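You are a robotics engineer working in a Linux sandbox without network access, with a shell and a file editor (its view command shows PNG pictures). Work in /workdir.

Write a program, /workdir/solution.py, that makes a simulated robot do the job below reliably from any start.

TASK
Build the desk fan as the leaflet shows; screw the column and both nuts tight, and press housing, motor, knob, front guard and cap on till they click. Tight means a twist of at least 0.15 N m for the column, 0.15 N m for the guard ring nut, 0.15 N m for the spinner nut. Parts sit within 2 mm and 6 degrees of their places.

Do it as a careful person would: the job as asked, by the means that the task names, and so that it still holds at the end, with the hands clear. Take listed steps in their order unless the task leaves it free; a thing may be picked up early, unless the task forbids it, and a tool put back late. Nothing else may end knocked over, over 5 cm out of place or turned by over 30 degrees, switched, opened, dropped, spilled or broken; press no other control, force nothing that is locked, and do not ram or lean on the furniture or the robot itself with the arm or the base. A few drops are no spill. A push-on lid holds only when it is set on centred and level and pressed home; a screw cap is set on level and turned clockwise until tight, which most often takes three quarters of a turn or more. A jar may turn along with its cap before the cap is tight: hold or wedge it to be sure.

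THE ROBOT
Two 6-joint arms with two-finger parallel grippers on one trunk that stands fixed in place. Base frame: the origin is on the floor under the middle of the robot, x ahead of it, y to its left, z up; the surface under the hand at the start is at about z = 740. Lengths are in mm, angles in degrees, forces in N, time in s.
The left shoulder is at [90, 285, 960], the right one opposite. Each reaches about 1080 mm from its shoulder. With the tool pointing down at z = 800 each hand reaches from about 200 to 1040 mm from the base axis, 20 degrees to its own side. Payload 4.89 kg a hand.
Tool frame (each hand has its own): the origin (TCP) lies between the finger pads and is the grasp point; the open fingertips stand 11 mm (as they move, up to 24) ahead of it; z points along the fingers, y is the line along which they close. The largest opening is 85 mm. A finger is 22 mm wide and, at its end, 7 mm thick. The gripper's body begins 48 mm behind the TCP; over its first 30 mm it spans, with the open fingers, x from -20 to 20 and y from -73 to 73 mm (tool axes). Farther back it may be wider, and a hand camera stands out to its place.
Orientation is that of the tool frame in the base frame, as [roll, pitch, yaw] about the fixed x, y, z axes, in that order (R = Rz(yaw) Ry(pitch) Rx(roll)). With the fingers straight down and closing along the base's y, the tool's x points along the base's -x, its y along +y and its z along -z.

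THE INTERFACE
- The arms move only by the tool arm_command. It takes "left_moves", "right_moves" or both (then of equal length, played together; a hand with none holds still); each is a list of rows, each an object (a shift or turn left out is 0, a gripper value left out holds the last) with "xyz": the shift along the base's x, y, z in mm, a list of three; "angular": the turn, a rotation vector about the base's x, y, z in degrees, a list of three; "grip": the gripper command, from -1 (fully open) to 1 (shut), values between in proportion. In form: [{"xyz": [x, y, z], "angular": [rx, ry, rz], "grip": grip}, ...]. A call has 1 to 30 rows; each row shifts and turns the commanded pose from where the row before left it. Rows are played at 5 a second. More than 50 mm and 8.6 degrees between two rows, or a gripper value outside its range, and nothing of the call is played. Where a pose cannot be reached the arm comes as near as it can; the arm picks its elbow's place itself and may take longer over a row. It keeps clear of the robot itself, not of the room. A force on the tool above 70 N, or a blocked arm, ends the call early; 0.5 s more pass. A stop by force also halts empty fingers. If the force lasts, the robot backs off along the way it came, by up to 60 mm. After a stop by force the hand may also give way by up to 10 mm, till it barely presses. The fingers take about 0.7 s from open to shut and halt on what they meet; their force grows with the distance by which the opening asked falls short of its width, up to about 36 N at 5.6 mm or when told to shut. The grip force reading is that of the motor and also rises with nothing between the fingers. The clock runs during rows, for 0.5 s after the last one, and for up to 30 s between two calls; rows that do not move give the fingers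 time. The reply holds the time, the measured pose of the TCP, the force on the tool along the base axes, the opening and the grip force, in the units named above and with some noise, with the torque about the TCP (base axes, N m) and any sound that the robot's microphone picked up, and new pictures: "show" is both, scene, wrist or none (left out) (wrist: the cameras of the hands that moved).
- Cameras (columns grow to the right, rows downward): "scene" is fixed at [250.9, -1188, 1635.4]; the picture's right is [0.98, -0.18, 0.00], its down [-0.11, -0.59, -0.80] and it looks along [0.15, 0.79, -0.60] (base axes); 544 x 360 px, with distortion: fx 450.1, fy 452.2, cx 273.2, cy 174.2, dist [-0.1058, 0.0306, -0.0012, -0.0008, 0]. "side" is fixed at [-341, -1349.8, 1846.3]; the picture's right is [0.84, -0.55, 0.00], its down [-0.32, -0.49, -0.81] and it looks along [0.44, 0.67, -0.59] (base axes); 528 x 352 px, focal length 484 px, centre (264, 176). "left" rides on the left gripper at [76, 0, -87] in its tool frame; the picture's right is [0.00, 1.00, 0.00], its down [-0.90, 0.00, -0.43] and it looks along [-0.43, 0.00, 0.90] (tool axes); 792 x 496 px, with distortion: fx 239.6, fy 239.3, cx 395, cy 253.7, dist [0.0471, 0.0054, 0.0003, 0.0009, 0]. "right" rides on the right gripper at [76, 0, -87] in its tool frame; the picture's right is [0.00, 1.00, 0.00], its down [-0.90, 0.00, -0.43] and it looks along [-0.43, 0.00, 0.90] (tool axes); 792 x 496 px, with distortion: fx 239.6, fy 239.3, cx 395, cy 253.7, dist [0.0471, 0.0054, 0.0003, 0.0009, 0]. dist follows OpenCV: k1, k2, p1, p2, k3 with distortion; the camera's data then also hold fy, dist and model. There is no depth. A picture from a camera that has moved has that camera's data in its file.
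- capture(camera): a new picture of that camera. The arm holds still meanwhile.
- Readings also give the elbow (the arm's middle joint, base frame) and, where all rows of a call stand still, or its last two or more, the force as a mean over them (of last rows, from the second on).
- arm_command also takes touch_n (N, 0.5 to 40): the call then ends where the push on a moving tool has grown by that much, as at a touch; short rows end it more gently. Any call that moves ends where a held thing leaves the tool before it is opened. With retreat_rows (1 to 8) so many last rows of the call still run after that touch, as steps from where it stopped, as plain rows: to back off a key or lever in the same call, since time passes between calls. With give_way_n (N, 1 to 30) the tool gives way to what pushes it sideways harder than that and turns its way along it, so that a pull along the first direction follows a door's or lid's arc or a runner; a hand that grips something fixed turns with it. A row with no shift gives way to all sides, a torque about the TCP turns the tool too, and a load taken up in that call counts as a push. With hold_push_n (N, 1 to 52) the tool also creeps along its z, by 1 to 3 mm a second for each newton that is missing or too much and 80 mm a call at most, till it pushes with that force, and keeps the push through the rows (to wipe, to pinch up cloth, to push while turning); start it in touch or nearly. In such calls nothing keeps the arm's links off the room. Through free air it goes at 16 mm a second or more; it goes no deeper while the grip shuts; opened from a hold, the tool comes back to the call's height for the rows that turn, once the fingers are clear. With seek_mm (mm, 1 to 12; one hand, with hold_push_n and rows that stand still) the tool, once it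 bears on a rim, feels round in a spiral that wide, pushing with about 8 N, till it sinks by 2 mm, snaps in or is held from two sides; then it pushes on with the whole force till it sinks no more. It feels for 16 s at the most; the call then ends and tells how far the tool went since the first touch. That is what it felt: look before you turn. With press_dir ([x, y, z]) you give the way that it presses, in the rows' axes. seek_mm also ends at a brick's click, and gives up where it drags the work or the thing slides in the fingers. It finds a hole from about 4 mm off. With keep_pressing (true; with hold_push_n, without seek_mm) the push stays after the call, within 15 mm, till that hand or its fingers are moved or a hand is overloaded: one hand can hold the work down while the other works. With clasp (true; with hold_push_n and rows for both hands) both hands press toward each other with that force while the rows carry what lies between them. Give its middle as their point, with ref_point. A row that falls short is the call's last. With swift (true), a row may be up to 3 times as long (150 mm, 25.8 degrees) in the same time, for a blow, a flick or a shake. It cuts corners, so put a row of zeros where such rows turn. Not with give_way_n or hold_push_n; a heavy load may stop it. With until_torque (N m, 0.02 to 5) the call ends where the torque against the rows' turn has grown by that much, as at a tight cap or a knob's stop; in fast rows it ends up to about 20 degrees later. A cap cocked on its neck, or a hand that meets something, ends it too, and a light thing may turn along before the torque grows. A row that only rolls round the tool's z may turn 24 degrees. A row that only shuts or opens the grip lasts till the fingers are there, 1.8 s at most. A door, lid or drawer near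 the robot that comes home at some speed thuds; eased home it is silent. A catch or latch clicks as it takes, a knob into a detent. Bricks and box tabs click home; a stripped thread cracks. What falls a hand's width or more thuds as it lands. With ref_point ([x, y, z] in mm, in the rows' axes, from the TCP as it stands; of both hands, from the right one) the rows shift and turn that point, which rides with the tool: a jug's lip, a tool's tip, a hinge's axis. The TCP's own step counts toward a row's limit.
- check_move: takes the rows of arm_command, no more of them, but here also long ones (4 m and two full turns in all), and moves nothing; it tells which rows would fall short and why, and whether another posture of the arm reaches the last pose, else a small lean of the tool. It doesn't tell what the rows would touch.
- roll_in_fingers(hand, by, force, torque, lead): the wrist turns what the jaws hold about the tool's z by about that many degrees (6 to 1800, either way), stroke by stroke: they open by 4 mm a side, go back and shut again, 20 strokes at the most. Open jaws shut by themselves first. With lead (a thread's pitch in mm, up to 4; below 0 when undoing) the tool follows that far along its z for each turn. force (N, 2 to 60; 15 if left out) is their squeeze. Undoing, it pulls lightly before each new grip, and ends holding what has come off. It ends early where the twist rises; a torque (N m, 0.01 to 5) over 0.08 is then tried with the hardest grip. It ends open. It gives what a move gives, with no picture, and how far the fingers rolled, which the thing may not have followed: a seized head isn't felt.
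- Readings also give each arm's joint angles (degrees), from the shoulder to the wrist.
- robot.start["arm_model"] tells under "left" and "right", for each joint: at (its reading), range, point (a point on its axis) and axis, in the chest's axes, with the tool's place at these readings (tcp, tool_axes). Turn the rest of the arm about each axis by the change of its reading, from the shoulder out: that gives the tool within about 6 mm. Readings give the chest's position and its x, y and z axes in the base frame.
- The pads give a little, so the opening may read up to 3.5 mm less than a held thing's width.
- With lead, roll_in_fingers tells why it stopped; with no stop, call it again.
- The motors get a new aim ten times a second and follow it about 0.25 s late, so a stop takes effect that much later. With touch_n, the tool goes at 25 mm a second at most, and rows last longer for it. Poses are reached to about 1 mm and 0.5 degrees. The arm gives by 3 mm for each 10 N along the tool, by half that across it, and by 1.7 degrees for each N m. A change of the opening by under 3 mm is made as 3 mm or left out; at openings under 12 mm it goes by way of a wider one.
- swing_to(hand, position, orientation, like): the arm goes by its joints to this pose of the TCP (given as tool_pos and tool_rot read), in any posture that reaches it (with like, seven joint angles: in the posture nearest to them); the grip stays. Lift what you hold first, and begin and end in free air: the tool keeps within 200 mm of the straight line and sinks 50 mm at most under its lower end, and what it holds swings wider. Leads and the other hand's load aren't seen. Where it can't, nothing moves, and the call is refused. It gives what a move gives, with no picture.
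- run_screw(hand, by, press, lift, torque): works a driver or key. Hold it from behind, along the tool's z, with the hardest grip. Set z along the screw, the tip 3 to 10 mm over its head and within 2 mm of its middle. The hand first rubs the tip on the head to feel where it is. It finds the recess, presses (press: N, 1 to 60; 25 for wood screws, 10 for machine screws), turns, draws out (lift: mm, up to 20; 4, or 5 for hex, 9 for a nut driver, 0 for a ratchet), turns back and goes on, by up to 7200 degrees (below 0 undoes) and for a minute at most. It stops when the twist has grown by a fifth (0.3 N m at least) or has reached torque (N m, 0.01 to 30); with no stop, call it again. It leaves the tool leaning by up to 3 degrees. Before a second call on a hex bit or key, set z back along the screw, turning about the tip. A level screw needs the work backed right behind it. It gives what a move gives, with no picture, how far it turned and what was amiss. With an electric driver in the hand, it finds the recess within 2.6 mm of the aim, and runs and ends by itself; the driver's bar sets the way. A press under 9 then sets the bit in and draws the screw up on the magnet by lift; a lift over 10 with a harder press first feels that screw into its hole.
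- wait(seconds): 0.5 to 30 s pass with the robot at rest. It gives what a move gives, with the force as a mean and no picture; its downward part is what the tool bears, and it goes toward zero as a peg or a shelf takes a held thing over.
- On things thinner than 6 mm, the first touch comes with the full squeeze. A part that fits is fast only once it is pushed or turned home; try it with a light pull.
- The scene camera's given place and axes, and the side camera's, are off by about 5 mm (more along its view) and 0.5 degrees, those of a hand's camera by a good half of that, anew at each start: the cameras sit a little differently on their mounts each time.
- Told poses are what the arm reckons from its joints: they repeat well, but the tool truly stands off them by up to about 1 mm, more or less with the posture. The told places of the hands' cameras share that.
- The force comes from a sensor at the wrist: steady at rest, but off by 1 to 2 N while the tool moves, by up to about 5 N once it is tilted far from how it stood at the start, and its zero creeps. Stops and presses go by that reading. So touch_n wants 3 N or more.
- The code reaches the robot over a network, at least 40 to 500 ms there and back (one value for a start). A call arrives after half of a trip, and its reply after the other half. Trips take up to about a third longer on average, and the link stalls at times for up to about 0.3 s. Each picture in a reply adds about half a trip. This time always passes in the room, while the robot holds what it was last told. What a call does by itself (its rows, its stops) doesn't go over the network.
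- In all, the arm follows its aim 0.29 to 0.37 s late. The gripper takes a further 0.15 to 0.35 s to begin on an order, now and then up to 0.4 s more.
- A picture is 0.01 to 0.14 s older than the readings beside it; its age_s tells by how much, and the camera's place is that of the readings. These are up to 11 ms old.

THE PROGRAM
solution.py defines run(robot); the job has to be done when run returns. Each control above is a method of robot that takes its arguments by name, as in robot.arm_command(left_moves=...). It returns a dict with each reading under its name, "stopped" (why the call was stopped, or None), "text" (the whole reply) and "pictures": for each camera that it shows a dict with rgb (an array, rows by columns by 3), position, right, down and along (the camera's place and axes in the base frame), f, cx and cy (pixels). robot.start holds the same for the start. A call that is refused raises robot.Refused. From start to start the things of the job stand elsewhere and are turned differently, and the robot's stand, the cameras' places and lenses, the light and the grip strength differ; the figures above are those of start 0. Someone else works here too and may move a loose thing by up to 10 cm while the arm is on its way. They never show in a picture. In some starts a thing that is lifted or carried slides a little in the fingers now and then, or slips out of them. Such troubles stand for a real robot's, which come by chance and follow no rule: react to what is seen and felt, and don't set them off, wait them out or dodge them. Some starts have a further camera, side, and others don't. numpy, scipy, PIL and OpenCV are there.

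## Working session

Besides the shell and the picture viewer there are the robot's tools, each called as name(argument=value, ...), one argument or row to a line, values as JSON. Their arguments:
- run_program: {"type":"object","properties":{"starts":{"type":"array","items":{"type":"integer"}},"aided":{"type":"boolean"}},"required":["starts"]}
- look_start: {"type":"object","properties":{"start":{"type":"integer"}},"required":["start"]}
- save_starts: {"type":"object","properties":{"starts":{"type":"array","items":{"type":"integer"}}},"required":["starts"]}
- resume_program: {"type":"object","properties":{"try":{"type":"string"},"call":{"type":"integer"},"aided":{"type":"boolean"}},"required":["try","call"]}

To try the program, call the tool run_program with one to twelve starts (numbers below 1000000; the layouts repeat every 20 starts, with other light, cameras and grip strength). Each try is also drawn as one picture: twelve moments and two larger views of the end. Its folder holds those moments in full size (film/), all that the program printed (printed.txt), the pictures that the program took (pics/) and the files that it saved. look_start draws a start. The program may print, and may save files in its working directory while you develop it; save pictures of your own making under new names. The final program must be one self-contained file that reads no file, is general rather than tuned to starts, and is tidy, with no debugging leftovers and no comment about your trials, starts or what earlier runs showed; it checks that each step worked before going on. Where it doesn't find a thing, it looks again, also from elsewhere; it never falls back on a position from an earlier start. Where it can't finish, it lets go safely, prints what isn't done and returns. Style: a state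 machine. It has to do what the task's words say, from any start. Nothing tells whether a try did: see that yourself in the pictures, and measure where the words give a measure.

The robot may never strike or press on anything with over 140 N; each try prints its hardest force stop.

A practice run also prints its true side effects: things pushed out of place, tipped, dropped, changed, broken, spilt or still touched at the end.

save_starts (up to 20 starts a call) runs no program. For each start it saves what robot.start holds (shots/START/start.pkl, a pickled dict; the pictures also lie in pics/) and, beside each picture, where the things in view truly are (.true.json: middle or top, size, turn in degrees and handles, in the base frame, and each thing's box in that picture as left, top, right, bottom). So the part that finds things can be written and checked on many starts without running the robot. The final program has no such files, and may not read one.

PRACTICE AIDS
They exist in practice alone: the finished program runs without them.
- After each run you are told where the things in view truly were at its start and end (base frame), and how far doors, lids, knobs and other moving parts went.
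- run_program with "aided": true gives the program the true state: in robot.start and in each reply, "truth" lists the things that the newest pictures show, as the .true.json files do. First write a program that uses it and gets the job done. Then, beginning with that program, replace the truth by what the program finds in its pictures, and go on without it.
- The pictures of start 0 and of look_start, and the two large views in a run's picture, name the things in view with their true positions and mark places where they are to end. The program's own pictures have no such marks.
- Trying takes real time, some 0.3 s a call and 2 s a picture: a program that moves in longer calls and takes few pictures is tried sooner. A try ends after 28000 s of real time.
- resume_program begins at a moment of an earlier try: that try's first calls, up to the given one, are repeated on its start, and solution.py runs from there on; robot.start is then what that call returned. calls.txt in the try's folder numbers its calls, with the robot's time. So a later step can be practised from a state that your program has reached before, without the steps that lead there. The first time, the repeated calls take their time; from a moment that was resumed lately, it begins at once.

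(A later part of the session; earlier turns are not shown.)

```bash
cd /workdir && cat src/f_job.py
```

```text
# ---------------------------------------------------------------- the job

class Job:
    """The state machine. Each state is a method that returns the next one."""

    SETBACKS_A_STEP = 9
    SURVEY = [(440, 340), (580, 340), (720, 340), (720, 110), (580, 110), (440, 110)]
    SURVEY_HEIGHT = 1040.0
    TWIST = 3.0                     # how far the cover may be turned against the base

    def __init__(self, robot):
        self.robot = robot
        self.arms = [Arm(robot, side) for side in SIDES]
        self.bench = Bench(self.arms)
        self.calibrated = False
        self.fan_seen_by = None     # the arm that has measured the fan's place
        self.fan_is_lost = self.stock_is_stale = False
        self.chosen = None          # the part that is to be taken next
        self.gripped = None         # the view of the part when the fingers had closed on it
        self.begin_step(0)

    def begin_step(self, done):
        self.done = done            # steps of the leaflet
        self.setbacks = self.moves_aside = 0
        self.bench.shunned = []
        self.fixed = False          # whether the part has clicked or is tight
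        self.phantoms = []          # things taken for the part that were not there to grasp
        self.look_for([])

    def look_for(self, leads, other=None):
        """Begins a hunt at these places for the step's part, or for one of another kind."""
        self.leads, self.other, self.searched, self.likeliest, self.plan = leads, other, False, None, None
        return self.study

    @property
    def step(self):
        return STEPS[self.done]

    @property
    def seat(self):
        return self.bench.fan.pose @ self.step.seat(self.step.home)

    @property
    def sought(self):
        return self.other or self.step.kind

    def run(self):
        state = self.set_up
        while state:
            try:
                state = state()
            except (Setback, self.robot.Refused) as setback:
                print(f"{state.__name__}: {setback}")
                self.setbacks += 1
                self.stock_is_stale |= self.setbacks % 2 == 0
                state = self.recover if self.setbacks <= self.SETBACKS_A_STEP else self.finish

    # -- helpers

    def arms_for(self, place):
        return sorted(self.arms, key=lambda arm: abs(arm.points[0][1] - place[1]))

    def travel(self, arm, goals, into=()):
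        """Goes to the first goal that has a free way; feelingly where that leads down in between things."""
        route = next(filter(None, (self.bench.route(arm, goal, into) for goal in islice(goals, 0, 24, 2))), None)
        if route is None:
            raise Setback(f"the {arm.side} hand has no free way")
        goal = route[-1]
        feelingly = bool(into) and length(route[-3].at - goal.at) > 8
        arm.follow(route[:-2] if feelingly else route)
        if feelingly and arm.feel(route[-2:], 5, 5):
            raise Setback("something is in the way")
        if length(goal.at - arm.pose.at) > 3 or length(rotation_vector(goal.axes @ arm.pose.axes.T)) > 2:
            arm.settle(goal, 1.0)

    def park(self, arm):
        if length(arm.park.at - arm.pose.at) > 10:
            self.travel(arm, [arm.park])

    def make_room_for(self, arm):
        for other in self.arms:
            if other is not arm:
                self.park(other)

    def survey(self):
        """Pictures of the whole table from above, by both hands."""
        views = []
        for arm in self.arms:
            self.make_room_for(arm)
            arm.open(FULL_GAP)
            for x, y in self.SURVEY:
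                place = fingers_down((x, arm.outward * y, self.SURVEY_HEIGHT), 0)
                if self.bench.hand_clearance([place], FULL_GAP) > 10 and self.bench.route(arm, place):
                    self.travel(arm, [place])
                    views.append(arm.look())
        return views

    def take_stock(self, views):
        """Finds the fan and the loose parts."""
        bench, kinds = self.bench, [step.kind for step in STEPS[self.done:]]
        chart = bench.room.chart(views)
        if self.calibrated:
            fan, = find_parts(chart, bench.room, [bench.fan.kind], near=bench.fan.middle)
            if fan and self.fan_is_lost:
                bench.fan = fan
            loose = find_parts(chart, bench.room, kinds, [bench.fan])
        else:
            bench.fan, *loose = find_parts(chart, bench.room, [fan_after(0)] + kinds)
        bench.loose, self.fan_seen_by = list(filter(None, loose)), None
        self.fan_is_lost = self.stock_is_stale = False
        if bench.fan is None:
            raise Setback("the fan's base is not to be seen")

    def sweep(self, views, kind):
        """Searches the views of the whole table for a part in any pose; gives the finds, the best first."""
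        bench, found = self.bench, []
        for x, y in product(np.arange(90, 600, 200), np.arange(100, Room.WIDTH, 205)):
            spot = np.array([bench.room.front + x, bench.room.left - y, TABLE + 15])
            nearest = sorted(views, key=lambda view: length(view.camera().at - spot))[:4]
            found.append(self.find_part(nearest, kind, spot))
        return sorted(filter(None, found), key=lambda thing: -thing.score)

    def find_faint_parts(self, views):
        """Searches the views more closely for the parts that the stock shows only faintly."""
        for faint in [thing for thing in self.bench.loose if thing.score < 0.15]:
            self.bench.loose.remove(faint)
            found = next((thing for thing in self.sweep(views, faint.kind) if thing.score > 0.55), faint)
            self.bench.loose.append(replace(found, studied=False))

    def look_down(self, arm, thing, yaw, distance=145.0):
        heights = thing.kind.outline.points[:, 2]
        spot = thing.middle + max(heights.mean(), np.percentile(heights, 80)) * UP
        self.travel(arm, self.bench.outlooks(arm, spot, yaw, distance))
        return arm.look()

    def look_round(self, spot):
        """Views of a spot from all round."""
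        views, distance, (first, second) = [], 195 + 0.6 * self.sought.reach, self.arms_for(spot)
        at_work = first.pose.at[2] > 1150 > second.pose.at[2] and abs(spot[1]) < 150
        for arm in (second, first) if at_work else (first, second):
            arm.open(FULL_GAP)
            bearing = np.degrees(np.arctan2(*(spot - arm.points[0])[1::-1]))
            self.make_room_for(arm)
            for yaw in np.linspace(-140, 140, 5)[::1 if wrap(yaw_of(arm.pose) - bearing) < 0 else -1]:
                for pose in islice(self.bench.outlooks(arm, spot, bearing + yaw, distance, 27, 40), 0, 12, 3):
                    if self.bench.route(arm, pose):
                        self.travel(arm, [pose])
                        views.append(arm.look())
                        break
            if len(views) > 2:
                break
        return views

    def find_part(self, views, kind, spot):
        """A part of this kind as the views show it near the spot, or None."""
        bench, step = self.bench, self.step
        finder = Finder(views, kind, spot, bench.room, bench.things(bench.suspects) + self.phantoms)
        found = [finder.find()]
        if kind is step.kind and length((self.seat.at - spot)[:2]) < Finder.RANGE:
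            seats = [self.seat.raised(rise) for rise in np.linspace(0, step.entry - step.home, 8)]
            found += [thing for thing in finder.try_seats(seats) if self.rise_in_seat(thing) is not None]
        return max(filter(None, found), key=lambda thing: thing.score, default=None)

    def examine(self, arm, thing, yaw):
        """The upright thing as the hand's camera sees it from straight above, and that view."""
        misses = 0
        for _ in range(4):
            view = self.look_down(arm, thing, yaw + 100 * misses)
            found = locate(view, thing)
            if found and length(found.middle - thing.middle) < 6:
                return found, view
            thing, misses = found or thing, misses + (found is None)
            if misses == 2:
                break
        raise Setback(f"the {thing.kind.name} is not where it was")

    def examine_fan(self, arm, yaw):
        """Measures the fan's place; looks from higher up where it has been moved."""
        bench = self.bench
        try:
            return self.examine(arm, bench.fan, yaw)[0]
        except Setback:
            self.fan_is_lost = True
            found = locate(self.look_down(arm, bench.fan, yaw, 250), bench.fan, 115)
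            if found is None:
                raise
        bench.fan = found
        found, self.fan_is_lost = self.examine(arm, found, yaw)[0], False
        return found

    def twist_in_seat(self, thing):
        return wrap(thing.yaw - Thing(thing.kind, self.seat).yaw, thing.kind.period) if thing.kind.period else 0.0

    def rise_in_seat(self, thing):
        """How far above its home the step's part sits in its seat; None if it is elsewhere or askew."""
        step, offset = self.step, thing.centre - self.seat.place(thing.kind.centre)
        slack = 2 if self.fixed and step.fixing != "lay" else 1
        inside = thing.kind is step.kind and length(offset[:2]) < 3 * slack and offset[2] < step.entry - step.home
        return offset[2] if inside and thing.tilt < 9 * slack and abs(self.twist_in_seat(thing)) < 12 else None

    def first_plan(self, thing, arms):
        return next(self.bench.plans(thing, self.step, arms), None)

    def height_of_load(self):
        return (self.plan.arm.pose @ self.plan.load.held).at[2] - TABLE

    def is_fast(self, arm):
        """Whether the held part stays in the fan under a light pull."""
        arm.unload()
        pull = -arm.send([{"xyz": [0, 0, 2.2]}, {}, {}, {}])[arm.side + "_force"][2]
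        arm.send([{"xyz": [0, 0, -2.2 + max(pull, 0) / 3.2]}])
        return pull > 3

    def set_down(self, arm, aside):
        """Puts the held part on the table, to be studied there."""
        put = aside.pose @ arm.load.held.inverse()
        self.travel(arm, [put.raised(12)])
        arm.feel([put.raised(-6)], 2.5, 4)
        if arm.pose.at[2] > put.at[2] + 11:
            self.bench.room.strangers.append(Thing(STRANGER, upright(*aside.middle)))
            raise Setback("the place on the table is not free")
        arm.unload()
        arm.open(arm.load.width + 14)
        arm.follow([backed_off(arm.pose, 50)], 20)
        return self.look_for([aside.centre], aside.kind)

    # -- states

    def set_up(self):
        """Learns the room, each camera's mount, and where the parts are."""
        self.bench = Bench(self.arms)
        for arm in self.arms:
            arm.follow([arm.pose.raised(max(self.SURVEY_HEIGHT + 20 - arm.pose.at[2], 0))])
        views = self.survey()
        room = self.bench.room = Room.seen_in(views)
        table = np.array(list(product(np.arange(30, 400, 12) + room.front, range(-450, 450, 12), [TABLE])))
        for arm in self.arms:
            arm.eye.learn_grey([view for view in views if view.eye is arm.eye], table)
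        self.take_stock(views)
        for arm in self.arms[::-1]:
            self.calibrate(arm)
        self.take_stock(views)
        self.find_faint_parts(views)
        self.calibrated = True
        return self.choose

    def calibrate(self, arm):
        """Corrects the camera's mount from views of the base at several turns of the wrist."""
        self.make_room_for(arm)
        fan = self.bench.fan
        bearing = np.degrees(np.arctan2(*(fan.middle - arm.points[0])[1::-1]))
        views = [self.look_down(arm, fan, bearing + yaw, distance)
                 for yaw, distance in zip(range(-150, 151, 60), (150, 230) * 3)]
        trials = []
        for depth in (0, -6, 6, -12, 12):
            arm.eye.mount = np.array([0.0, 0, depth, 0, 0, 0])
            trials.append((arm.eye.mount, [(view, found) for view in views if (found := locate(view, fan, 20))]))
        arm.eye.mount, finds = max(trials, key=lambda trial: sum(found.score for _, found in trial[1]))
        views, starts = [view for view, _ in finds], [found.pose for _, found in finds]
        if (len(finds) < 4
                or fit_outline(views, fan.kind.outline, starts[0], (6, 4, 2, 1.5), arm.eye, starts).support < 0.5):
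            arm.eye.mount = np.zeros(6)
            raise Setback("the fan's base is not where it was")

    def search(self):
        """Looks the whole table over again."""
        bench, kind, views = self.bench, self.sought, self.survey()
        self.take_stock(views)
        supposed = [thing for thing in bench.loose if thing.kind is kind]
        if len(supposed) == [step.kind for step in STEPS[self.done:]].count(kind):
            bench.loose.remove(supposed[0])
        self.find_faint_parts(views)
        found = list(filter(None, [self.likeliest, *self.sweep(views, kind)[:4]]))
        self.searched, self.likeliest = True, None
        for spot in [thing.centre for thing in found] + [self.seat.at + 15 * UP]:
            if all(length(spot - lead) > 40 for lead in self.leads):
                self.leads.append(spot)
        return self.study

    def study(self):
        """Looks from all round at a place where the part may be, to learn how it lies."""
        kind = self.sought
        if self.leads and not (self.fan_is_lost or self.stock_is_stale):
            spot = self.leads.pop(0)
            thing = self.find_part(self.look_round(spot), kind, spot)
            if thing and length(thing.centre - spot) > 60:
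                thing = self.find_part(self.look_round(thing.centre), kind, thing.centre)
            self.likeliest = max(filter(None, (thing, self.likeliest)), key=lambda thing: thing.score, default=None)
            if thing is None or thing.score < Finder.SURE:
                return self.study
        elif not self.searched:
            return self.search
        if self.likeliest is None:
            raise Setback(f"the {kind.name} is not to be found")
        self.bench.loose.insert(0, self.likeliest)
        self.bench.suspects = []
        return self.choose

    def choose(self):
        """Picks the next part of the leaflet, or first one that is in its way."""
        if self.done == len(STEPS):
            return self.finish
        bench = self.bench
        thing = next((thing for thing in bench.loose if thing.kind is self.step.kind), None)
        if thing is None:
            return self.look_for([])
        thing = self.chosen = thing.stands and bench.in_the_way(thing, self.step) or thing
        if thing.stands or thing.studied:
            return self.prepare
        bench.loose.remove(thing)
        return self.look_for([thing.centre], thing.kind)

    def prepare(self):
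        """Works out which arm takes the chosen part, and how."""
        bench, step, thing = self.bench, self.step, self.chosen
        rise, twist, arms = self.rise_in_seat(thing), self.twist_in_seat(thing), self.arms_for(thing.middle)
        is_home = rise is not None and rise < 2 and (step.kind is not COVER or abs(twist) < self.TWIST)
        if is_home and (self.fixed or step.fixing == "lay"):
            bench.loose.remove(thing)
            return self.advance
        if self.moves_aside > 7:
            self.moves_aside = 4
            raise Setback(f"the {thing.kind.name} does not come to stand within reach")
        self.plan = None
        if rise is not None:
            thing.pose = self.seat.raised(rise).spun(twist)
            self.plan = next(bench.plans_in_seat(thing, self.seat, arms), None)
        self.plan = self.plan or self.first_plan(thing, arms)
        return self.drag if self.plan is None else self.inspect if thing.stands else self.pick

    def drag(self):
        """Draws a part that cannot be taken as it lies away from what is in the way."""
        thing = self.chosen
        arm, tool, shift = next(self.bench.drags(thing, self.arms_for(thing.middle)), (None,) * 3)
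        if arm is None or thing.hull()[:, 2].min() > TABLE + 40:
            raise Setback(f"the {thing.kind.name} cannot be taken as it lies")
        self.moves_aside += 1
        self.make_room_for(arm)
        arm.open(0)
        self.travel(arm, [tool.raised(12)], [self.bench.fan] if thing.overlaps(self.bench.fan) else [])
        arm.feel([tool.raised(TABLE + 2 + tip_ahead(0) - tool.at[2])], 3, 3.5)
        arm.follow([arm.pose.shifted(shift)], 3, hold_push_n=4)
        arm.follow([tool.shifted(shift).raised(20)], 10)
        self.bench.loose.remove(thing)
        return self.look_for([thing.centre + shift / 2], thing.kind)

    def inspect(self):
        """Measures the fan and the part with the hand that is to join them."""
        arm, thing = self.plan.arm, self.plan.thing
        self.make_room_for(arm)
        arm.open(self.plan.gap)
        if self.fan_seen_by is not arm and not self.plan.aside:
            self.bench.fan, self.fan_seen_by = self.examine_fan(arm, yaw_of(self.plan.put)), arm
        thing.pose = self.examine(arm, thing, yaw_of(self.plan.pick))[0].pose
        plan = self.first_plan(thing, [arm])
        if plan is None:
            self.moves_aside += 1
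            return self.choose
        self.plan = plan
        return self.pick

    def pick(self):
        plan, arm = self.plan, self.plan.arm
        self.make_room_for(arm)
        if abs(arm.gap - plan.gap) > 2:
            arm.open(plan.gap)
        approach = plan.pick.axes[:, 2]
        depth = ((plan.pick.at - plan.thing.hull()) @ approach).max() + tip_ahead(plan.load.width)
        hover = backed_off(plan.pick, min(depth + 14, 70))
        self.travel(arm, [hover], [self.bench.fan] if plan.thing.overlaps(self.bench.fan) else [])
        arm.settle(hover, 0.6)
        if arm.feel([plan.pick], 5, 5):
            arm.follow([backed_off(arm.pose, 2)])
            if length(arm.pose.at - plan.pick.at) > 4.5:
                raise Setback(f"the fingers met something on the way to the {plan.thing.kind.name}")
        arm.shut_on(plan.load)
        slack = arm.pose.local(plan.thing.pose.at) - plan.load.held.at
        plan.load.held = plan.load.held.shifted(slack * (1, 0, 1))
        self.bench.loose.remove(plan.thing)
        if plan.aside:
            return self.move_aside
        self.gripped = arm.look()
        return self.insert if plan.in_seat else self.carry

    def move_aside(self):
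        """Stands the part where it can be taken from straight above, or turns it nearer to that."""
        self.moves_aside += 1
        return self.set_down(self.plan.arm, self.plan.aside)

    def carry(self):
        """Brings the part over its seat, and checks the hold and the fan's place there."""
        plan, arm, step, fan_checked = self.plan, self.plan.arm, self.step, False
        for _ in range(4):
            plan.put = self.bench.seat_for(arm, plan.load, step, plan.put)
            if plan.put is None:
                raise Setback(f"the seat of the {step.kind.name} is out of reach")
            self.travel(arm, [plan.put.raised(step.entry - step.home + 5)], [self.bench.fan])
            view, fan = arm.look(), self.bench.fan
            twist = twist_between(self.gripped, view) if step.kind is COVER else 0
            if abs(twist) > 0.8 * self.TWIST:
                plan.load.held = plan.load.held @ upright(0, 0, 0, twist)
                continue
            fit = fit_outline([view], fan.kind.outline, fan.pose)
            if fan_checked or fit.in_sight < 0.1 or (fit.support > 0.5 and length(fit.pose.at - fan.pose.at) < 2.5):
                break
            found, fan_checked = self.examine_fan(arm, yaw_of(plan.put)), True
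            if length(found.middle - fan.middle) > 1.2:
                self.bench.fan = found
        else:
            raise Setback(f"the {step.kind.name} keeps turning in the fingers")
        return self.insert

    def insert(self):
        """Lowers the part into its seat, feeling for the way in where it catches."""
        plan, arm, step = self.plan, self.plan.arm, self.step
        arm.clicked, yielding = False, step.kind is REAR_GUARD
        start = plan.put.raised(self.height_of_load() - step.home)
        if plan.in_seat:
            arm.follow([start])
        arm.settle(start)
        for seek in (0, 4, 0, 5, None):
            if not arm.feel([arm.pose.raised(step.start - self.height_of_load() - (2 if yielding else 7))], 3, 4):
                if not yielding:
                    raise Setback(f"the {step.kind.name} meets nothing in its seat")
            early = self.height_of_load() - step.start
            view = arm.look() if early > 3 else None
            if view and step.kind is COVER and abs(twist_between(self.gripped, view)) > self.TWIST:
                raise Setback("the cover has turned in the fingers")
            if view is None or slide_between(self.gripped, view) > max(early - 4, 2.5):
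                plan.load.held = plan.load.held.raised(max(early, 0))
                if step.fixing == "screw" and early > 2:
                    self.wind_back()
                return {"lay": self.release, "click": self.press, "screw": self.screw}[step.fixing]
            if seek is not None and yielding:
                arm.follow([arm.pose.shifted((2 + seek / 4) * turn_z(angle)[0]) for angle in range(0, 361, 30)] + [arm.pose])
            elif seek is not None:
                arm.send([{}] * 4, hold_push_n=8, **({"seek_mm": seek} if seek else {}))
                arm.unload()
        raise Setback(f"the {step.kind.name} does not go into its seat")

    def press(self):
        arm = self.plan.arm
        for force in (18, 28, 38):
            if not arm.clicked:
                arm.send([{}] * 6, hold_push_n=force)
        if not arm.clicked and not self.is_fast(arm):
            raise Setback(f"the {self.step.kind.name} does not click")
        return self.release

    def wind_back(self):
        """Lets go of the nut, turns the wrist back as far as is free, and grips again."""
        arm, load, grip = self.plan.arm, self.plan.load, self.step.kind.grip
        nut = arm.pose @ load.held
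        arm.unload()
        arm.open(load.width + 10)
        arm.send([{"angular": [0, 0, 20]}] * (self.bench.free_turn(arm, 1) // 20) + [{}])
        arm.settle(fingers_down(nut.at + (grip.tips[2] + tip_ahead(grip.width)) * UP, yaw_of(arm.pose)), 0.6)
        arm.shut_on(load)
        load.held = upright(0, 0, arm.pose.at[2] - nut.at[2]) @ Pose(np.zeros(3), load.held.axes)

    def turn_on(self, pace, push, torque):
        """One clockwise stroke; gives whether the twist grew to torque."""
        arm = self.plan.arm
        rows = [{"angular": [0, 0, -pace]}] * min(self.bench.free_turn(arm, -1) // pace, 30)
        return bool(rows and arm.send(rows, hold_push_n=push, until_torque=torque)["stopped"])

    def screw(self):
        """Runs the thread down till it bears."""
        for _ in range(16):
            if self.bench.free_turn(self.plan.arm, -1) < 120:
                self.wind_back()
            if self.turn_on(10, 8, 0.13) and self.height_of_load() < self.step.home + 2:
                return self.tighten
        raise Setback(f"the {self.step.kind.name} does not run down its thread")

    def tighten(self):
        for torque in (0.24, 0.24, 0.2, 0.2):
            self.wind_back()
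            if self.turn_on(4, 14, torque):
                return self.release
        raise Setback(f"the {self.step.kind.name} does not get tight")

    def release(self):
        arm = self.plan.arm
        self.fixed = True
        arm.unload()
        arm.open(arm.load.width + (6 if self.step.kind is WEIGHT else 10))
        arm.follow([arm.pose.raised(30)], 12)
        return self.verify

    def verify(self):
        """Looks whether the fan shows the part in its seat."""
        arm, bench, seated = self.plan.arm, self.bench, Thing(self.step.kind, self.seat)
        bench.loose.append(seated)
        try:
            fan, view = self.examine(arm, Thing(fan_after(self.done + 1), bench.fan.pose), yaw_of(arm.pose))
        finally:
            bench.loose.remove(seated)
        if (colour_share(view, seated, seated.kind.filled) < 0.3
                or fit_outline([view], fan.kind.outline, fan.pose, (1.5,)).support < 0.68):
            raise Setback(f"the {seated.kind.name} does not show in its seat")
        if seated.kind is COVER and abs(wrap(fan.yaw - bench.fan.yaw)) > self.TWIST:
            raise Setback("the cover sits turned against the base")
        bench.fan.pose, self.fan_seen_by = fan.pose, arm
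        return self.advance

    def advance(self):
        self.bench.fan = Thing(fan_after(self.done + 1), self.bench.fan.pose)
        self.begin_step(self.done + 1)
        return self.choose

    def recover(self):
        """Frees the hands, and starts to look for the part."""
        reply = self.robot.wait(seconds=1.5)
        for arm in self.arms:
            arm.read(reply)
        if not self.calibrated:
            return self.set_up
        plan, bench, self.fan_seen_by = self.plan, self.bench, None
        if plan is None:
            return self.look_for([])
        arm, part = plan.arm, Thing(plan.load.kind, plan.arm.pose @ plan.load.held)
        if plan.thing in bench.loose:
            part = plan.thing
            bench.loose.remove(part)
            bench.shunned.append(plan.pick)
            if part.studied and part.score < Finder.SURE and self.setbacks % 3 == 0:
                self.phantoms.append(part)
        over_fan = length(part.middle - bench.fan.middle) < 75
        in_fan = over_fan and not plan.aside and self.height_of_load() < self.step.entry
        if arm.load and not (in_fan and self.step.fixing != "lay" and self.is_fast(arm)):
            if in_fan:
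                arm.follow([arm.pose.raised(self.step.entry + 8 - self.height_of_load())], 8)
            aside = bench.spot_for(arm, arm.load, plan.aside.pose.axes[2] if plan.aside else UP, arm.pose)
            if aside is None:
                raise Setback(f"there is no place for the {arm.load.kind.name}")
            return self.set_down(arm, aside)
        arm.unload()
        arm.open(max(plan.load.width + 8, arm.gap))
        if arm.pose.at[2] < self.SURVEY_HEIGHT:
            arm.follow([backed_off(arm.pose, 40)], 10)
        leads = [part.middle + 15 * UP]
        if length(part.middle - bench.fan.middle) < 130 and part.kind is self.step.kind:
            leads.insert(0 if over_fan or self.fixed else 1, self.seat.at + 15 * UP)
            rises = np.linspace(0, self.step.entry - self.step.home + part.kind.reach / 2, 3)
            bench.suspects = [Thing(part.kind, self.seat.raised(rise)) for rise in rises]
        return self.look_for(leads, part.kind)

    def finish(self):
        """Lets go, takes the hands clear and tells what is not done."""
        for arm in self.arms:
            try:
                if arm.load:
                    arm.feel([arm.pose.raised(TABLE - arm.pose.at[2])], 4, 4)
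                    arm.open(arm.gap + 12)
                self.park(arm)
            except (Setback, self.robot.Refused) as setback:
                print(f"the {arm.side} hand stays where it is: {setback}")
        missing = [step.kind.name for step in STEPS[self.done:]]
        print("not fitted: " + ", ".join(missing) if missing else "the fan is built")


def run(robot):
    Job(robot).run()
```

```bash
cd /workdir && cat src/a_geometry.py src/b_parts.py
```

```text
"""Builds the desk fan of the leaflet with two arms and their hand cameras.

Lengths are in mm, angles in degrees, forces in N; places are in the base frame.
A part's own frame has its origin in the middle of its foot and z up, as it sits in the fan.
"""
from copy import copy
from dataclasses import dataclass, replace
from functools import lru_cache
from itertools import islice, product

import cv2
import numpy as np
from scipy.ndimage import maximum_filter1d
from scipy.spatial.transform import Rotation

TABLE = 740.0
UP = np.array([0.0, 0.0, 1.0])
FINGERS_DOWN = np.diag([-1.0, 1.0, -1.0])
CAMERA_IN_TOOL = np.array([76.0, 0.0, -87.0])
FULL_GAP = 85.0
SIDES = ("left", "right")
BATCH = 4000                # so many places or poses are worked on at a time


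# ---------------------------------------------------------------- geometry

def turn(vector):
    """Rotation matrix of a rotation vector in degrees."""
    return cv2.Rodrigues(np.radians(np.asarray(vector, float)))[0]


def turn_z(angle):
    return turn([0.0, 0.0, angle])


def rotation_vector(matrix):
    return Rotation.from_matrix(matrix).as_rotvec(degrees=True)


def wrap(angle, period=360.0):
    return (angle + period / 2) % period - period / 2


def length(vector):
    return float(np.linalg.norm(vector))


def unit(vector):
    return vector / (np.linalg.norm(vector, axis=-1, keepdims=True) + 1e-9)


def angle_between(first, second):
    """Of unit vectors."""
    return np.degrees(np.arccos(np.clip((first * second).sum(-1), -1, 1)))


def tip_ahead(gap):
    """How far the fingertips stand ahead of the TCP at this opening."""
    return float(np.interp(gap, [0, 9, 16, 28, 45, 56, 70, 85],
                           [24.1, 24.6, 24.8, 24.1, 22.3, 19.9, 16.6, 11.1]))


@dataclass(frozen=True)
class Pose:
    """A place and the axes there; or a row of many."""
    at: np.ndarray
    axes: np.ndarray

    def __matmul__(self, other):
        return Pose(self.place(other.at), self.axes @ other.axes)

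    def __getitem__(self, chosen):
        return Pose(self.at[chosen], self.axes[chosen])

    def batches(self):
        return (self[first:first + BATCH] for first in range(0, len(self.at), BATCH))

    def place(self, points):
        return np.asarray(points, float) @ self.axes.T + self.at

    def place_each(self, points):
        """The points as each pose of a row places them."""
        return points @ self.axes.swapaxes(-1, -2) + self.at[..., None, :]

    def local(self, points):
        return (np.asarray(points, float) - self.at) @ self.axes

    def inverse(self):
        return Pose(-self.at @ self.axes, self.axes.T)

    def shifted(self, shift):
        return Pose(self.at + shift, self.axes)

    def raised(self, height):
        return self.shifted(height * UP)

    def spun(self, angle):
        return Pose(self.at, turn_z(angle) @ self.axes)


def upright(x, y, z, yaw=0.0):
    return Pose(np.array([x, y, z], float), turn_z(yaw))


def row_of(poses):
    return Pose(*map(np.array, zip(*((pose.at, pose.axes) for pose in poses))))


# ---------------------------------------------------------------- the parts

# An outline's points lie on a plain edge, on the ridge of a thin wall, or on the top or the foot
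# of an outer wall. A top is used where its wall faces away from the camera, a foot where it faces it.
# A line along a round wall shows only where the wall turns away.
EDGE, RIDGE, TOP, FOOT, WALL = range(5)


@dataclass(frozen=True)
class Outline:
    """Points with tangents (anticlockwise from above) along the lines that a part shows."""
    points: np.ndarray
    tangents: np.ndarray
    roles: np.ndarray

    def __add__(self, other):
        return Outline(np.vstack([self.points, other.points]),
                       np.vstack([self.tangents, other.tangents]),
                       np.concatenate([self.roles, other.roles]))

    def placed(self, pose):
        return Outline(pose.place(self.points), self.tangents @ pose.axes.T, self.roles)

    def only(self, chosen):
        return Outline(self.points[chosen], self.tangents[chosen], self.roles[chosen])


def circle(radius, z, role=EDGE, y=0.0, count=None):
    angles = np.linspace(0, 2 * np.pi, count or int(np.clip(2.6 * radius, 12, 90)), endpoint=False)
    cos, sin = np.cos(angles), np.sin(angles)
    return Outline(np.c_[radius * cos, y + radius * sin, np.full_like(cos, z)],
                   np.c_[-sin, cos, 0 * cos], np.full(len(cos), role))


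def line(start, end, role=EDGE):
    start, end = np.array(start, float), np.array(end, float)
    span = length(end - start)
    steps = np.linspace(2, span - 2, int(np.clip(span / 2.2, 3, 16)))
    tangent = (end - start) / span
    return Outline(start + steps[:, None] * tangent, np.tile(tangent, (len(steps), 1)),
                   np.full(len(steps), role))


def rectangle(size_x, size_y, z, role=EDGE):
    corners = [(i * size_x / 2, j * size_y / 2, z) for i, j in ((1, 1), (-1, 1), (-1, -1), (1, -1))]
    return joined(line(corners[k - 1], corners[k], role) for k in range(4))


def drum(radius, low, high):
    return circle(radius, high, TOP) + circle(radius, low, FOOT)


def box(size_x, size_y, high):
    return rectangle(size_x, size_y, high, TOP) + rectangle(size_x, size_y, 0, FOOT)


def joined(outlines):
    first, *rest = outlines
    return sum(rest, first)


@dataclass(frozen=True)
class Block:
    """An upright box (half sizes a, b), cylinder (radius) or ring (and inner) between two heights."""
    low: float
    high: float
    radius: float = 0.0
    inner: float = 0.0
    a: float = 0.0
    b: float = 0.0
    x: float = 0.0
    y: float = 0.0
    solid: bool = True      # else it is the room that spokes or blades take up

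    def distance(self, points):
        x, y = np.abs(points[..., 0] - self.x) - self.a, np.abs(points[..., 1] - self.y) - self.b
        across = np.hypot(np.maximum(x, 0), np.maximum(y, 0)) + np.minimum(np.maximum(x, y), 0)
        across = np.maximum(across - self.radius, self.inner - across if self.inner else -np.inf)
        along = np.maximum(points[..., 2] - self.high, self.low - points[..., 2])
        return np.hypot(np.maximum(across, 0), np.maximum(along, 0)) + np.minimum(np.maximum(across, along), 0)

    def points(self):
        """Points round the block, and across it where it is wide."""
        if self.radius:
            flat = np.vstack([circle(radius, 0, count=24 if radius > 35 else 12).points
                              for radius in np.arange(self.radius, self.inner, -22)])
        else:
            flat = np.array(list(product((-self.a, 0, self.a), (-self.b, 0, self.b), (0,))))
        levels = np.linspace(self.low, self.high, 2 + int((self.high - self.low) // 25))
        return np.vstack([flat + (self.x, self.y, z) for z in levels])

    def lines(self):
        """Its edges, and lines along a round wall."""
        if self.radius:
            rims = [circle(radius, z) for radius in {self.radius, self.inner} - {0} for z in (self.low, self.high)]
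            feet, role = circle(self.radius, self.low, count=24).points, WALL
        else:
            rims = [rectangle(2 * self.a, 2 * self.b, z) for z in (self.low, self.high)]
            feet, role = np.array(list(product((-self.a, self.a), (-self.b, self.b), (self.low,)))), EDGE
        return joined(rims + [line(foot, (*foot[:2], self.high), role) for foot in feet if self.high - self.low > 5])

    def grown(self, by):
        return replace(self, low=self.low - by, high=self.high + by, radius=self.radius and self.radius + by,
                       inner=self.inner and self.inner - by, a=self.a and self.a + by, b=self.b and self.b + by)

    def placed(self, pose):
        """The block at an upright pose that is turned by a multiple of 90 degrees."""
        a, b, _ = np.abs(pose.axes @ (self.a, self.b, 0))
        x, y, z = pose.at
        return replace(self, low=self.low + z, high=self.high + z, a=a, b=b, x=x, y=y)


def cage(low, high, radius, inner=0.0):
    return Block(low, high, radius, inner, solid=False)


@dataclass(frozen=True)
class Grip:
    """Fingers from above that close along the part's y, their tips centred on a point of it."""
    width: float
    tips: tuple


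@dataclass(frozen=True)
class Stance:
    """One way in which a part rests on the table, and how it looks then (in its own frame)."""
    rest: Pose
    outline: Outline
    filled: np.ndarray      # points that show the part's colour
    empty: np.ndarray       # points that do not
    period: float           # the turn after which it looks the same; 0 if it is round


@dataclass(eq=False)
class Kind:
    name: str
    colour: str
    blocks: list
    outline: Outline
    filled: Outline
    empty: Outline
    grip: Grip = None       # by which it is fitted
    period: float = 0.0
    holes: tuple = ()       # outlines of their mouths
    reversible: bool = False
    clarity: float = 0.26   # the strength of its edges in a picture

    def __post_init__(self):
        self.hull = np.vstack([block.points() for block in self.blocks])
        self.height = max(block.high for block in self.blocks)
        self.reach = np.linalg.norm(self.hull[:, :2], axis=1).max()
        self.centre = self.height / 2 * UP
        self.girth = np.hypot(self.reach, self.height / 2)
        self.tumbles = self.reach < 31          # whether it can rest on its side
        self.stances = [Stance(upright(0, 0, 0), self.outline, self.filled.points, self.empty.points, self.period)]
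        if self.tumbles and not self.period and self.height > self.reach:
            self.stances.append(self.lying_round())

    def distance(self, points, solid=False):
        return np.min([block.distance(points) for block in self.blocks if block.solid or not solid], axis=0)

    def resting(self, up):
        """Its pose on the level z = 0, with its centre over the origin and this way of its own up."""
        about = np.cross(up, UP)
        axes = turn(angle_between(up, UP) * (unit(about) if length(about) > 1e-6 else np.array([0, 1, 0])))
        return Pose(-axes @ self.centre * (1, 1, 0) - (self.hull @ up).min() * UP, axes)

    def lying_round(self):
        """On its side, with its own -x up."""
        body = self.blocks[0]
        sides = [line((0, s * b.radius, b.low), (0, s * b.radius, b.high))
                 for b in self.blocks for s in (-1, 1) if b.high - b.low > 6]
        ends = [circle(body.radius, z) for z in (body.low, body.high)]
        ends = [end.only(end.points[:, 0] < -0.4 * body.radius) for end in ends]
        filled = [(-0.8 * body.radius, y * body.radius, z) for y in (-0.5, 0, 0.5)
                  for z in np.linspace(3, body.high - 3, 6)]
        filled += [(-0.8 * b.radius, 0, z) for b in self.blocks[1:] if b.radius > 5
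                   for z in np.linspace(b.low + 4, b.high - 2, 6)]
        empty = [(0, s * (b.radius + 5), z) for b in self.blocks for s in (-1, 1)
                 for z in np.linspace(b.low + 3, b.high - 1, 4)]
        empty += [(0, y, z) for y in (-5, 0, 5) for z in (-7, self.height + 6)]
        return Stance(self.resting(np.array([-1.0, 0, 0])), joined(sides + ends), np.array(filled), np.array(empty), 360)


WEIGHT = Kind("ballast weight", "grey", [Block(0, 22, a=8, b=28)],
              box(16, 56, 22), rectangle(8, 48, 22), rectangle(30, 70, 22), Grip(56, (-3, 0, 13)), 180,
              reversible=True, clarity=0.28)
SWITCH = Kind("speed switch", "black", [Block(0, 22, a=10, b=10), Block(22, 39, 3)],
              box(20, 20, 21) + circle(2.5, 39, TOP), rectangle(15, 15, 22), rectangle(36, 36, 22),
              Grip(20, (3, 0, 13.5)), 90, clarity=0.165)
BATTERY = Kind("battery pack", "blue", [Block(0, 22, a=10, b=17)],
               box(20, 34, 21), rectangle(14, 28, 22), rectangle(32, 46, 22), Grip(34, (8, 0, 14.5)), 180,
               reversible=True, clarity=0.21)
COVER = Kind("base cover", "beige", [Block(0, 20, 62), Block(20, 30, 18.5)],
             circle(62, 19.5, TOP) + circle(10.25, 30) + circle(4, 20, y=-36, count=30),
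             circle(52, 20) + circle(26, 20), circle(68, 20) + circle(6, 30) + circle(2, 20, y=-36, count=50),
             Grip(37, (0, 0, 22)), 360, (circle(10.25, 30), circle(4, 20, y=-36, count=30)), clarity=0.3)
KNOB = Kind("speed knob", "teal", [Block(0, 15, 11)],
            drum(11, 0, 14.5), circle(7, 15), circle(16, 15), Grip(22, (0, 0, 3)), holes=(circle(3.2, 0),))
COLUMN = Kind("column", "teal", [Block(0, 55, 14), Block(55, 66, 8)],
              drum(14, 0, 55), circle(11, 55) + circle(5, 66), circle(20, 55), Grip(28, (0, 0, 36)),
              holes=(circle(4, 0),))
HOUSING = Kind("motor housing", "beige",
               [Block(0, 17, 15.5), cage(17, 34, 15.5), Block(34, 43, 20), Block(43, 46, 28), Block(46, 60, 18, 14.3)],
               drum(28, 43, 46) + circle(14.3, 60), circle(24, 46), circle(34, 46), Grip(36, (0, 0, 48)),
               holes=(circle(8, 0),), clarity=0.22)
MOTOR = Kind("motor", "brown", [Block(0, 36, 14), Block(36, 76, 2.5)],
             drum(13.4, 0, 36), circle(10, 36), circle(20, 36), Grip(28, (0, 0, 28.5)), clarity=0.16)
REAR_GUARD = Kind("rear guard", "beige",
                  [Block(0, 3, 31, 18.6), Block(29, 40, 71.5, 67.5), Block(29, 34, 74, 71.5),
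                   cage(0, 12, 50, 31), cage(4, 27, 74, 50)],
                  circle(74, 34, TOP) + circle(31, 3) + circle(18.6, 3),
                  circle(69.7, 40) + circle(25, 3), circle(81, 34) + circle(11, 3), Grip(5.5, (0, 70.5, 28.8)))
RING_NUT = Kind("guard ring nut", "teal", [Block(0, 13, 24.5, 18.2)], drum(24.2, 0, 13) + circle(18.2, 13),
                circle(21.3, 13), circle(30, 13) + circle(9, 13) + circle(11, 13), Grip(49, (0, 0, 3)), reversible=True,
                clarity=0.3)
PROPELLER = Kind("propeller", "teal", [cage(0, 14, 58), Block(0, 24, 16)],
                 circle(15.5, 24, TOP) + circle(3, 24), circle(10, 24) + circle(38, 7), circle(66, 7),
                 Grip(32, (0, 0, 16)), holes=(circle(3, 24),), clarity=0.2)
SPINNER = Kind("spinner nut", "beige", [Block(0, 14, 13), Block(14, 18, 10.3)],
               drum(13, 0, 14), circle(8, 18), circle(18, 18), Grip(26, (0, 0, 3)), holes=(circle(3.2, 0),),
               clarity=0.3)
FRONT_GUARD = Kind("front guard", "beige", [Block(0, 11, 75, 70), cage(11, 42, 75), Block(42, 54, 19)],
                   drum(74.75, 0, 11) + circle(19, 54, TOP), circle(72.5, 11) + circle(14, 54) + circle(8, 54),
                   circle(81, 11), Grip(38, (0, 0, 45)), clarity=0.18)
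CAP = Kind("hub cap", "teal", [Block(0, 11.2, 22), cage(11.2, 13, 20)],
           drum(21.9, 0, 11.5), circle(17, 13) + circle(8, 13), circle(27, 13), Grip(44, (0, 0, 3)),
           holes=(circle(19.3, 0),))
STRANGER = Kind("thing of another job", "yellow", [Block(0, 50, 32)], circle(25, 30), circle(15, 30), circle(35, 30))


@dataclass(frozen=True)
class Step:
    """One part's way into the fan. Heights are those of the part's foot above the table."""
    kind: Kind
    fixing: str             # "lay", "click" or "screw"
    entry: float            # above this it can touch nothing
    start: float            # where it rests before it is pressed or turned
    home: float
    radius: float = 0.0     # of a seat beside the fan's axis
    bearing: float = 0.0

    def seat(self, height):
        return upright(0, 0, height, self.bearing) @ upright(self.radius, 0, 0)


STEPS = [
    Step(WEIGHT, "lay", 13, 4, 4, 32, 0),
    Step(WEIGHT, "lay", 13, 4, 4, 32, 180),
    Step(SWITCH, "lay", 13, 4, 4, 36, -90),
    Step(BATTERY, "lay", 13, 4, 4, 33, 90),
    Step(COVER, "lay", 44, 14, 14),
    Step(KNOB, "click", 43, 35.5, 34, 36, -90),
    Step(COLUMN, "screw", 58, 47.3, 44),
    Step(HOUSING, "click", 110, 100.5, 99),
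    Step(MOTOR, "click", 159, 133, 132),
    Step(REAR_GUARD, "lay", 170, 144, 144),
    Step(RING_NUT, "screw", 170, 157, 147),
    Step(PROPELLER, "lay", 208, 172, 172),
    Step(SPINNER, "screw", 208, 202, 196),
    Step(FRONT_GUARD, "click", 186, 179.2, 178),
    Step(CAP, "click", 232, 224.3, 223.4),
]


def fan_after(count):
    """The fan as one part, when so many steps are done."""
    done = STEPS[:count]
    blocks = [Block(0, 4, 62), cage(4, 12, 55), Block(4, 19.5, 62, 54.7), Block(4, 43, 10), Block(43, 58, 4)]
    blocks += [block.placed(step.seat(step.home)) for step in done for block in step.kind.blocks]
    post = circle(3.5, 58, TOP)
    if count < 5:
        pockets = [rectangle(2 * s.kind.blocks[0].a + 4.2, 2 * s.kind.blocks[0].b + 4.2, 12.2, RIDGE).placed(s.seat(0))
                   for s in STEPS[count:4]]
        tops = [s.kind.outline.only(s.kind.outline.roles == TOP).placed(s.seat(s.home)) for s in done]
        outline = joined([circle(62, 14, TOP), circle(54.7, 19.5), post] + pockets + tops)
        return Kind("fan", "beige", blocks, outline, circle(58, 19) + circle(14, 6), circle(68, 14), period=360)
    lid, bore, guard = circle(62, 33.5, TOP, count=60), circle(10.25, 44), circle(74, 178, TOP, count=60)
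    motor, shaft = circle(13.4, 168, TOP), circle(2.5, 208, TOP)
    outline = [lid + bore + post + circle(2.5, 43, TOP, -36, 30),
               lid + bore + post + circle(11, 48.5, TOP, -36),
               lid + circle(14, 99, TOP),
               lid + circle(14.3, 159),
               lid + motor + shaft,
               guard + motor + shaft,
               guard + circle(24.2, 160, TOP) + motor + shaft,
               guard + circle(15.5, 196, TOP) + shaft,
               guard + circle(13, 210, TOP),
               circle(74.75, 189, TOP) + circle(19, 232, TOP),
               circle(74.75, 189, TOP) + circle(21.9, 235, TOP)][count - 5]
    if count < 7:
        empty = circle(68, 34) + circle(2, 38, y=-36, count=60)
        return Kind("fan", "beige", blocks, outline, circle(54, 34), empty, period=360)
    if count < 10:
        return Kind("fan", "beige", blocks, outline, circle(54, 34), circle(68, 34))
    top, seat = done[-1].kind, done[-1].seat(done[-1].home)
    return Kind("fan", top.colour, blocks, outline, top.filled.placed(seat), top.empty.placed(seat))


@dataclass(eq=False)
class Thing:
    """A part at the place where it was last seen."""
    kind: Kind
    pose: Pose
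    score: float = 0.0
    studied: bool = False   # whether it was seen from all round

    @property
    def centre(self):
        return self.pose.place(self.kind.centre)

    @property
    def middle(self):
        """The point of the table under its centre."""
        return self.centre * (1, 1, 0) + TABLE * UP

    @property
    def tilt(self):
        return angle_between(self.pose.axes[:, 2], UP)

    @property
    def yaw(self):
        return np.degrees(np.arctan2(*self.pose.axes[1::-1, 0]))

    @property
    def stands(self):
        """Whether it is upright on the table."""
        return self.tilt < 1 and abs(self.pose.at[2] - TABLE) < 1

    def hull(self):
        return self.pose.place(self.kind.hull)

    def distance(self, points):
        return self.kind.distance(self.pose.local(points))

    def overlaps(self, other):
        """Whether the two would have to lie in one place."""
        if length(self.middle - other.middle) > 160:
            return False
        hulls = [cv2.convexHull(thing.hull()[:, :2].astype(np.float32)) for thing in (self, other)]
        return cv2.intersectConvexConvex(*hulls)[0] > 0.3 * min(map(cv2.contourArea, hulls))
```

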